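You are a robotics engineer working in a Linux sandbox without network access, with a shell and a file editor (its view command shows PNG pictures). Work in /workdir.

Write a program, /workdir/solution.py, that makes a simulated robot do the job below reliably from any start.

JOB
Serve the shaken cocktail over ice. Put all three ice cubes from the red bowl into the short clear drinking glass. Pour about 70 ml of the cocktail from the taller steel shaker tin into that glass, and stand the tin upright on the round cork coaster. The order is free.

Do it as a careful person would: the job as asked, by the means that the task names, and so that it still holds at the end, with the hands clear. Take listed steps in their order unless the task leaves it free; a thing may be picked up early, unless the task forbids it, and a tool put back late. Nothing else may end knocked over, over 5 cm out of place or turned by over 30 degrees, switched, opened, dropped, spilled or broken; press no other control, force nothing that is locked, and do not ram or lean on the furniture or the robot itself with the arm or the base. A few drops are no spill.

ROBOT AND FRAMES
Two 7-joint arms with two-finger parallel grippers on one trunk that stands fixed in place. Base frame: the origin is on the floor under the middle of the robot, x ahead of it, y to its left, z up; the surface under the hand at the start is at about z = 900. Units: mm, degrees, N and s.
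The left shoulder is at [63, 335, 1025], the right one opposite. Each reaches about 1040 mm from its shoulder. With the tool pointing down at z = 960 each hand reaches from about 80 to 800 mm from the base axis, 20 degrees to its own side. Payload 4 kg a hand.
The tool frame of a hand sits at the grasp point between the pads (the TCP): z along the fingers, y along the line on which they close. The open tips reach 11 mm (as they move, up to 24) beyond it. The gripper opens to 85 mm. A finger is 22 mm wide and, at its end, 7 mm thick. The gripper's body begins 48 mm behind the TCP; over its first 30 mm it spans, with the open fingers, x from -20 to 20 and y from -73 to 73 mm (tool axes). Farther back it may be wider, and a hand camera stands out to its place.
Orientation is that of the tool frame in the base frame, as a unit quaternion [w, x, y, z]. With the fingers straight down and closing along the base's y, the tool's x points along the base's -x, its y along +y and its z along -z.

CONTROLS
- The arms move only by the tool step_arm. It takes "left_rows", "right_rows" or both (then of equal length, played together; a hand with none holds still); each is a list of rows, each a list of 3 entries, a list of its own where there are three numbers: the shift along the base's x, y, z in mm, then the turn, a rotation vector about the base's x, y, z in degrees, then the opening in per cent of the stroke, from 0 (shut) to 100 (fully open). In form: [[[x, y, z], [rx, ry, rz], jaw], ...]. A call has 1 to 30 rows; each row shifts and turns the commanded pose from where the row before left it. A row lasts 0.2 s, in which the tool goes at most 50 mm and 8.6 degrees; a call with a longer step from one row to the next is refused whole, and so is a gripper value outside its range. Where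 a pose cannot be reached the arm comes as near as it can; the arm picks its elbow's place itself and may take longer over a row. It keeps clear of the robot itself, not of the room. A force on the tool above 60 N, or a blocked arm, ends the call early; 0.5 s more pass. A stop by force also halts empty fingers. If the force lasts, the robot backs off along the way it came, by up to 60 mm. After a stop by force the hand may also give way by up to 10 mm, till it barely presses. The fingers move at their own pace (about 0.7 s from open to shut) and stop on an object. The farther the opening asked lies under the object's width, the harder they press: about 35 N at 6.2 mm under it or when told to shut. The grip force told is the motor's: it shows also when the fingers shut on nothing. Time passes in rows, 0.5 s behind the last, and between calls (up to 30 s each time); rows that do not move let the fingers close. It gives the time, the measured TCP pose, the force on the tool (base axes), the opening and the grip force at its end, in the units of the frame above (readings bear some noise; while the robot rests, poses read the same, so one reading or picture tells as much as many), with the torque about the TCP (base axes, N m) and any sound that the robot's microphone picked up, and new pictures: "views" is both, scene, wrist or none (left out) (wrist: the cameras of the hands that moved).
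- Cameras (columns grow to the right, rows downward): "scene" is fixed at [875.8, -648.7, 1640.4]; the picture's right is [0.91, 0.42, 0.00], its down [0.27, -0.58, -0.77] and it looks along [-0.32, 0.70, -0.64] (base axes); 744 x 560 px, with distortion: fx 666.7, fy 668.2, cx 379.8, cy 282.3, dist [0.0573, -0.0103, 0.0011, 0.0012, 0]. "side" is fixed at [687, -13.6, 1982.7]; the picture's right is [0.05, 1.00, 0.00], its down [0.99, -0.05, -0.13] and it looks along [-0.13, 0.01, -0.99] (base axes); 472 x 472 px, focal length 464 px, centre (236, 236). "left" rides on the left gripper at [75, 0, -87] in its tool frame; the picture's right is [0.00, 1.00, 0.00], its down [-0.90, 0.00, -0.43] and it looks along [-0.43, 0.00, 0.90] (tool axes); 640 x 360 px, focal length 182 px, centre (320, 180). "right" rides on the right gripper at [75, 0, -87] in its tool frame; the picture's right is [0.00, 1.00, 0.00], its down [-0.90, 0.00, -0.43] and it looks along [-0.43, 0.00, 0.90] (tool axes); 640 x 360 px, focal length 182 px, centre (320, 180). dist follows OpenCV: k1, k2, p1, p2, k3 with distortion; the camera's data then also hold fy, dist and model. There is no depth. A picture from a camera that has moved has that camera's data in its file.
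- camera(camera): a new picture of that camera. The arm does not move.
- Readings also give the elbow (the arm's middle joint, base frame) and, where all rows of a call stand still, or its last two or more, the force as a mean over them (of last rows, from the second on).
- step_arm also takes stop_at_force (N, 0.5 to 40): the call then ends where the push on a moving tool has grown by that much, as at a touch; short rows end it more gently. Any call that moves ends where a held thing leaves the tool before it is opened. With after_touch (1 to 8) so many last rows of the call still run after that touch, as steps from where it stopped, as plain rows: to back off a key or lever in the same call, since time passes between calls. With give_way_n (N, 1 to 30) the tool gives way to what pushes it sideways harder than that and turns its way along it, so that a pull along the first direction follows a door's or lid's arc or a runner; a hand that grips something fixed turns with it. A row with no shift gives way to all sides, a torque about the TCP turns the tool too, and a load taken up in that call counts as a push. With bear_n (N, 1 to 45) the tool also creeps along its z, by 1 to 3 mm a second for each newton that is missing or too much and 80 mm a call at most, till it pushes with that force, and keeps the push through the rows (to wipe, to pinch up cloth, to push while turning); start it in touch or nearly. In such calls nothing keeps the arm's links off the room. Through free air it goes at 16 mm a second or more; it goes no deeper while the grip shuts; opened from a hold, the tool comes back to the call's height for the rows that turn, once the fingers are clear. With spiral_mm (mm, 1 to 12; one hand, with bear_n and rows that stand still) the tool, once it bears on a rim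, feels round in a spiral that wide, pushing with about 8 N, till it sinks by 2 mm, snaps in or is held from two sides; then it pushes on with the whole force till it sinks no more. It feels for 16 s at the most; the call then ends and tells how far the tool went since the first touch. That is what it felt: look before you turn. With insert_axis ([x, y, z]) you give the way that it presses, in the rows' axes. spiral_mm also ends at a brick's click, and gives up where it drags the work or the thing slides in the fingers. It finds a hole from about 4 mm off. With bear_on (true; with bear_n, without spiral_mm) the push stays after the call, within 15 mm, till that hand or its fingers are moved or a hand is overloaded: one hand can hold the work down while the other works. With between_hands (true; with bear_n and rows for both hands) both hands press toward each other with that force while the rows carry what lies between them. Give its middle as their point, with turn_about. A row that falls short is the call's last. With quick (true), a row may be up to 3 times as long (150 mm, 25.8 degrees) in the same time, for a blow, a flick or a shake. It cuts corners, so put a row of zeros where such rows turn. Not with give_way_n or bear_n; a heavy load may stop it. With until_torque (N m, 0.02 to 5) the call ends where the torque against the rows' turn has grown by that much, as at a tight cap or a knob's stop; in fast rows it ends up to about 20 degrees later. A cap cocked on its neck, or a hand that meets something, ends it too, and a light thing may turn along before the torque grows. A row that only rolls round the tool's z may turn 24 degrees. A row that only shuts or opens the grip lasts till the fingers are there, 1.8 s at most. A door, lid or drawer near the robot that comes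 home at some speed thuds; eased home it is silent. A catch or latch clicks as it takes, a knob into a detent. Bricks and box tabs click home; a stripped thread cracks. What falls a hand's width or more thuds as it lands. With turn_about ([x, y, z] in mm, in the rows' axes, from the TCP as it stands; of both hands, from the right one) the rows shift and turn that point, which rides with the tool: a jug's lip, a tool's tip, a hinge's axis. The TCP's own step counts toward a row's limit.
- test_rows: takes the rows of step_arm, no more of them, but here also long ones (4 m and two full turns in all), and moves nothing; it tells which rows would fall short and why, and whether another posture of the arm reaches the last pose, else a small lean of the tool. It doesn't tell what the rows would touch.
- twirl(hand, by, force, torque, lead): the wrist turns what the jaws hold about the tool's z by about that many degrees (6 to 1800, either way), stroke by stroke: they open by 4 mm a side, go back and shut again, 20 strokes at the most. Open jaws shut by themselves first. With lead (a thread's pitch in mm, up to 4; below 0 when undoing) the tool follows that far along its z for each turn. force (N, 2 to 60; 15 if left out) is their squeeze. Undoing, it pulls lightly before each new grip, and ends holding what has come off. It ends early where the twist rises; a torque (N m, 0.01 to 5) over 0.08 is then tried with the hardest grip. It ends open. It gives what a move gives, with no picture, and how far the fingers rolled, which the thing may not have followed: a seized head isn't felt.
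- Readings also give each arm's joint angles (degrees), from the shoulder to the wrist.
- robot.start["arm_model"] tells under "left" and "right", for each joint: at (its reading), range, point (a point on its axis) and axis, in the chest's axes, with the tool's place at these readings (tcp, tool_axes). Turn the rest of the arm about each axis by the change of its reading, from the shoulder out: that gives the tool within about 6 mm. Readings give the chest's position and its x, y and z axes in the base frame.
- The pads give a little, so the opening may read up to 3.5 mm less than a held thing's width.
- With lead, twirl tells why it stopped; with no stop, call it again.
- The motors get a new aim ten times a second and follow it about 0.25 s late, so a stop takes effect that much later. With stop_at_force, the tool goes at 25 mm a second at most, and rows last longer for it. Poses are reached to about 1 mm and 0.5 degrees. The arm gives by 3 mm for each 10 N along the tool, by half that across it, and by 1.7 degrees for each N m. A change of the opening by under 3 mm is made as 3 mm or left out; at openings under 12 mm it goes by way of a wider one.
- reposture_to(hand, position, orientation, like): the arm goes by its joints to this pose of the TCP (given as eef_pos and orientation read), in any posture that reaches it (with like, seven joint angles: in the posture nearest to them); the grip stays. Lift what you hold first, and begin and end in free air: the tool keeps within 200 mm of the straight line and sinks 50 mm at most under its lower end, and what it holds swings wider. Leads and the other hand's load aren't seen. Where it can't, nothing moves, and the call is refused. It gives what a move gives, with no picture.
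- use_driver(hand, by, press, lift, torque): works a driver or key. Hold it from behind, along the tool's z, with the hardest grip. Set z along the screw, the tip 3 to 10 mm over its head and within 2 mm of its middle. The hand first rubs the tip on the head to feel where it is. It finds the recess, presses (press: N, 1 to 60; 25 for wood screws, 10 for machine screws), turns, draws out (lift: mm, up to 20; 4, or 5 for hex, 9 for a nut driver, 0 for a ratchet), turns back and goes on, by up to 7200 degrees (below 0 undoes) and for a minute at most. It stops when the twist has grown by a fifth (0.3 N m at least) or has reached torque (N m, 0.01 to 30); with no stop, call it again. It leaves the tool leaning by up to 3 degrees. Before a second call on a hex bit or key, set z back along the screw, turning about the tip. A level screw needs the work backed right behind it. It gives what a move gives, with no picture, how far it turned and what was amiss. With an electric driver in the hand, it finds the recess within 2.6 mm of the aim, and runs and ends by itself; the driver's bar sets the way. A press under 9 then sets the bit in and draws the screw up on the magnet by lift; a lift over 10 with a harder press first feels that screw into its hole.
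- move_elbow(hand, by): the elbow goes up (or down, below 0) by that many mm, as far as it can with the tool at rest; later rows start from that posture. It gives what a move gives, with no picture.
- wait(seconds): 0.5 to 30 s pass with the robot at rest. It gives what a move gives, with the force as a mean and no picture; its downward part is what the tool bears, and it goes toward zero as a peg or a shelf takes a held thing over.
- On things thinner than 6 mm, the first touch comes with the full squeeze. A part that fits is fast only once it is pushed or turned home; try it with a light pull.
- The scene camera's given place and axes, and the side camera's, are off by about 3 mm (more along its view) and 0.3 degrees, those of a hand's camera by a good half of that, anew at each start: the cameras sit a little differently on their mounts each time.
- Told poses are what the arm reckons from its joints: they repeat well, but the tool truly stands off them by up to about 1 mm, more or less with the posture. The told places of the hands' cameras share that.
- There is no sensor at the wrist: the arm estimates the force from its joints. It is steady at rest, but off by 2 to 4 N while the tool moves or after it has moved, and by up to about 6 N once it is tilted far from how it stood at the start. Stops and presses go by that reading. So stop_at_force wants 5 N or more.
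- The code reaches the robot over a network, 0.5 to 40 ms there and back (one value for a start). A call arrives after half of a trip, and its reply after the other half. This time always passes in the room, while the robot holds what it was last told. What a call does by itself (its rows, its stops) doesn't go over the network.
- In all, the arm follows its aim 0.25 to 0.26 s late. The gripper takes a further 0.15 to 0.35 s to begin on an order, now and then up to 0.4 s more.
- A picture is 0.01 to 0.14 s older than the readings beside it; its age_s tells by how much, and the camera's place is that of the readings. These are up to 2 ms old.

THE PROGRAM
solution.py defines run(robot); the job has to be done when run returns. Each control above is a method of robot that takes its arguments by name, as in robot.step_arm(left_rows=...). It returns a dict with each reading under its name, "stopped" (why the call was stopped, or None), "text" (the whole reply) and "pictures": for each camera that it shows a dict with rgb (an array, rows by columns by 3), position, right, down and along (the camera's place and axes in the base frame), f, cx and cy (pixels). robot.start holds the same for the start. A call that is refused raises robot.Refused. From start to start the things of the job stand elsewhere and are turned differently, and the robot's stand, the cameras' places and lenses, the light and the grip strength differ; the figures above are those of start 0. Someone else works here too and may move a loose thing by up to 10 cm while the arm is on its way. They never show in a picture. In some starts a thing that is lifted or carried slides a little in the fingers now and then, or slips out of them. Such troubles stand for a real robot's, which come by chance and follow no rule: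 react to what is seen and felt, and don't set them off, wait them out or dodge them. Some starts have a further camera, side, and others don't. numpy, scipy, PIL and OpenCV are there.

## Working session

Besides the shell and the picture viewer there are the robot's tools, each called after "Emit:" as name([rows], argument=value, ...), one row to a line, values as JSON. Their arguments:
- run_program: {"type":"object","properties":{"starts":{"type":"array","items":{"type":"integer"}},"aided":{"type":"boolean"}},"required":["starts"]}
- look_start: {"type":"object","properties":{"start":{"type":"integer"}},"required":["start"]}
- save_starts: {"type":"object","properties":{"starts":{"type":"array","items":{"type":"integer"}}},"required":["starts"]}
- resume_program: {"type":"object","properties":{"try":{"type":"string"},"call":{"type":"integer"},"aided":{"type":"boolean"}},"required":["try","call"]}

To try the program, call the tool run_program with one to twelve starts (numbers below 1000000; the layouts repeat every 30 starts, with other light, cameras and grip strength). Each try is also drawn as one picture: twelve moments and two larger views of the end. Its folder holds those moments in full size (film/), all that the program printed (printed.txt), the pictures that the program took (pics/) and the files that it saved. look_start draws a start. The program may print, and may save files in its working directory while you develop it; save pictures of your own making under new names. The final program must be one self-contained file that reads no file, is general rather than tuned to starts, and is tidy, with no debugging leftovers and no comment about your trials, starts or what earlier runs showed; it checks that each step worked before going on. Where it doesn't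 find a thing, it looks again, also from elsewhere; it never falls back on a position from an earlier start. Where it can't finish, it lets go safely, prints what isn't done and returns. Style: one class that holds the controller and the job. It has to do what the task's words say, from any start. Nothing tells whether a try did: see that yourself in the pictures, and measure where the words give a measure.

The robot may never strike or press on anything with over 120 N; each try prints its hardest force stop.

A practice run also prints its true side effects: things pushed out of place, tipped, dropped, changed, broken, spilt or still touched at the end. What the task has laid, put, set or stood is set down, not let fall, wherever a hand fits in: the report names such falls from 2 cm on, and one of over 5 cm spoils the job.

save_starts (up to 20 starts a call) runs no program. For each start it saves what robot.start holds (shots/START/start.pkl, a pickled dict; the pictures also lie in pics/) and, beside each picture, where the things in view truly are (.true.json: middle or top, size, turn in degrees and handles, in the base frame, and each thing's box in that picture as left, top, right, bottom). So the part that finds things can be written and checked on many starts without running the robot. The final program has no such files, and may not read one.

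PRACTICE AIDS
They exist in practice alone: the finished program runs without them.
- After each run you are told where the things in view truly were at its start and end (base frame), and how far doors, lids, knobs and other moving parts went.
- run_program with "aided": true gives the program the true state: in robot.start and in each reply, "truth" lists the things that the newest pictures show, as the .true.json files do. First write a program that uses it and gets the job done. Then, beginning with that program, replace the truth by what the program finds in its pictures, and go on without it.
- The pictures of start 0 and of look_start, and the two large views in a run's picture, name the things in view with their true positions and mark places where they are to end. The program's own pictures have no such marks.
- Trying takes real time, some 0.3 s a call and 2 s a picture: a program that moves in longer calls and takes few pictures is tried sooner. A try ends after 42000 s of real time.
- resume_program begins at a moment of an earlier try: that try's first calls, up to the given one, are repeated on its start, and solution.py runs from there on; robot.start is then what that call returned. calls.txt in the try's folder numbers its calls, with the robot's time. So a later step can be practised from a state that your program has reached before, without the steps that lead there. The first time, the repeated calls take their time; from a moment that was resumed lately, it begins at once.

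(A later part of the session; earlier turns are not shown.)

View /workdir/runs/050_start202098/film.png

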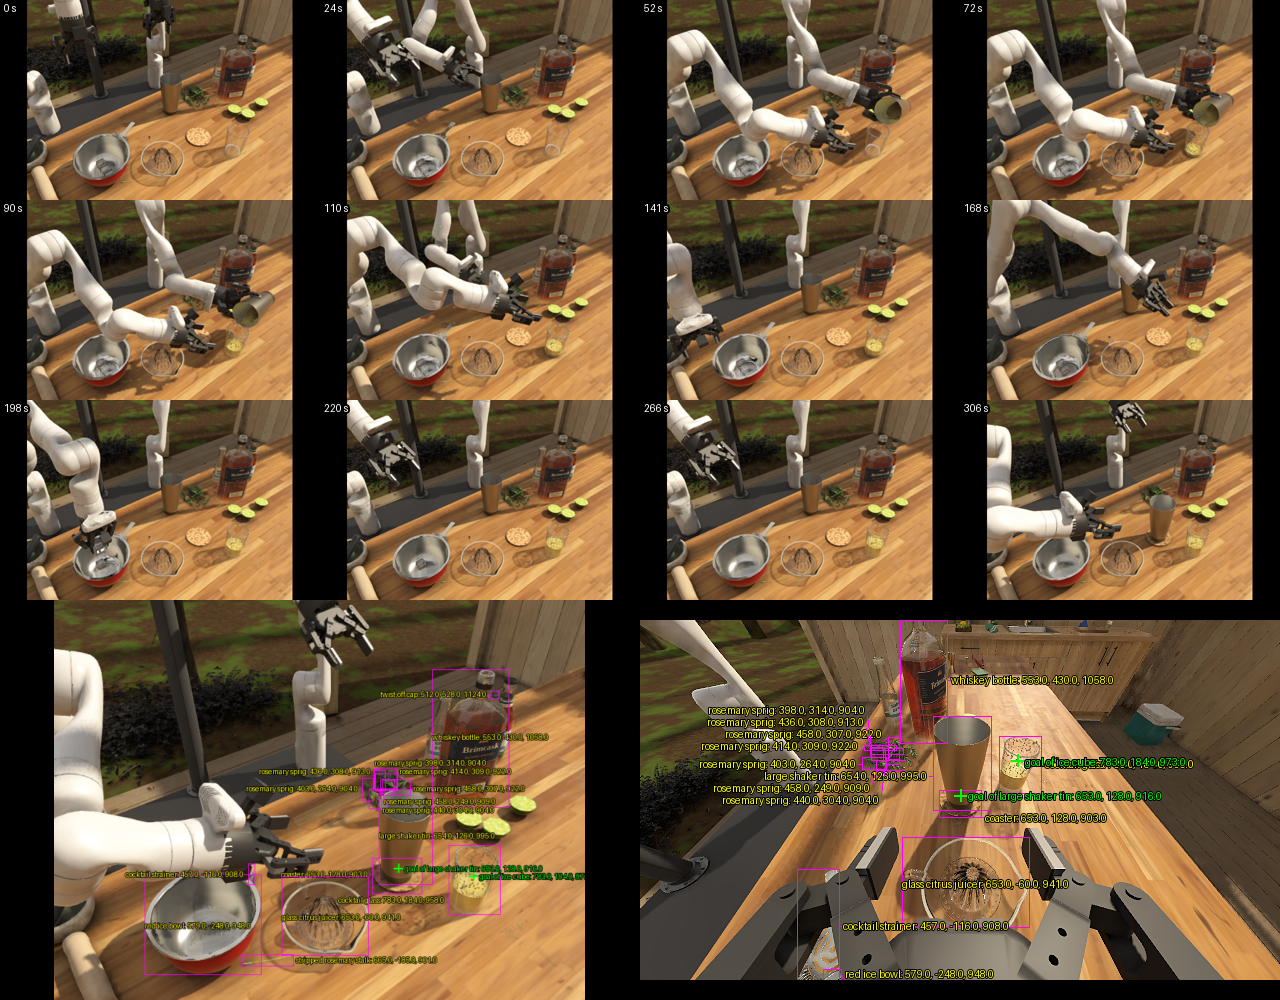

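```bash
cd /workdir && python - <<'E'
import cv2,numpy as np,glob
ims=[]
for s in (316932,831704,983896,529847,202098,748550):
    im=cv2.imread(sorted(glob.glob(f'runs/050_start{s}/film/*.png'))[-1]); im=cv2.resize(im,(600,452),interpolation=cv2.INTER_AREA)
    cv2.putText(im,str(s),(6,22),0,.7,(0,255,255),2); ims.append(im)
cv2.imwrite('view/end050.png',np.vstack([np.hstack(ims[i:i+2]) for i in (0,2,4)]))
E
grep -nE "open\(|pickle|imwrite|imread|truth|TODO|debug" solution.py; grep -nE "^(class|def run|import|from)" solution.py; cmp solution.py dev/main_048.py && echo unchanged
```

```text
7:import itertools
8:from collections import namedtuple
10:import cv2
11:import numpy as np
12:from scipy.spatial.distance import cdist
13:from scipy.spatial.transform import Rotation
485:class Bartender:
1325:def run(robot):
unchanged
```

View /workdir/view/end050.png

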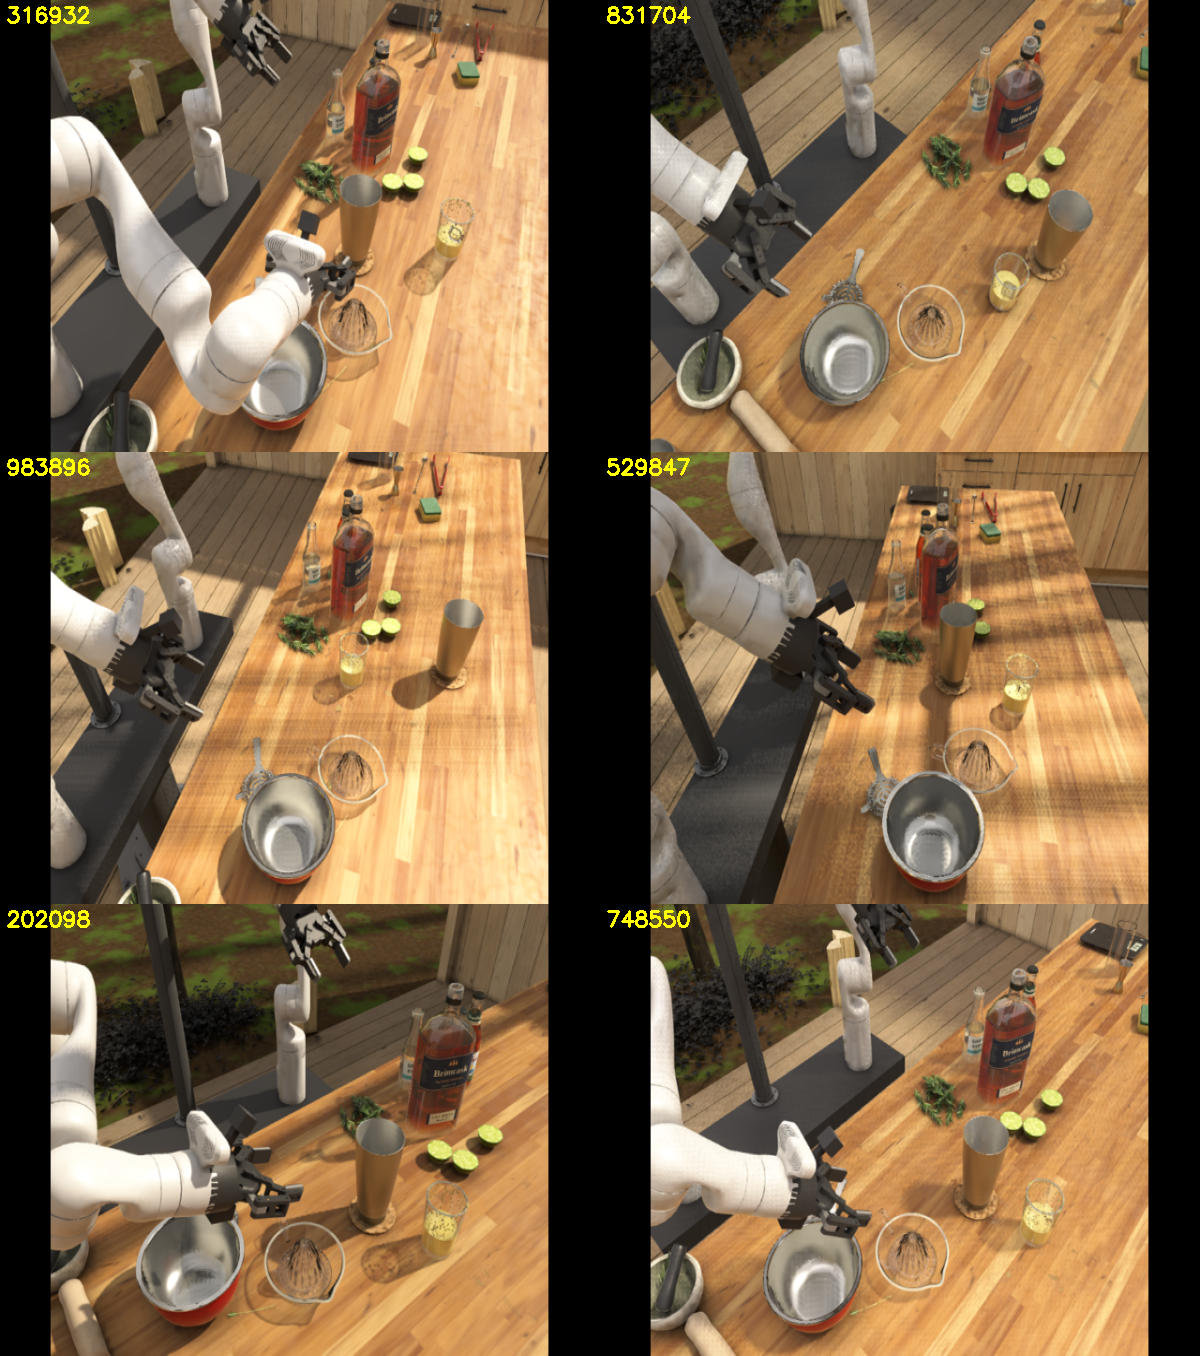

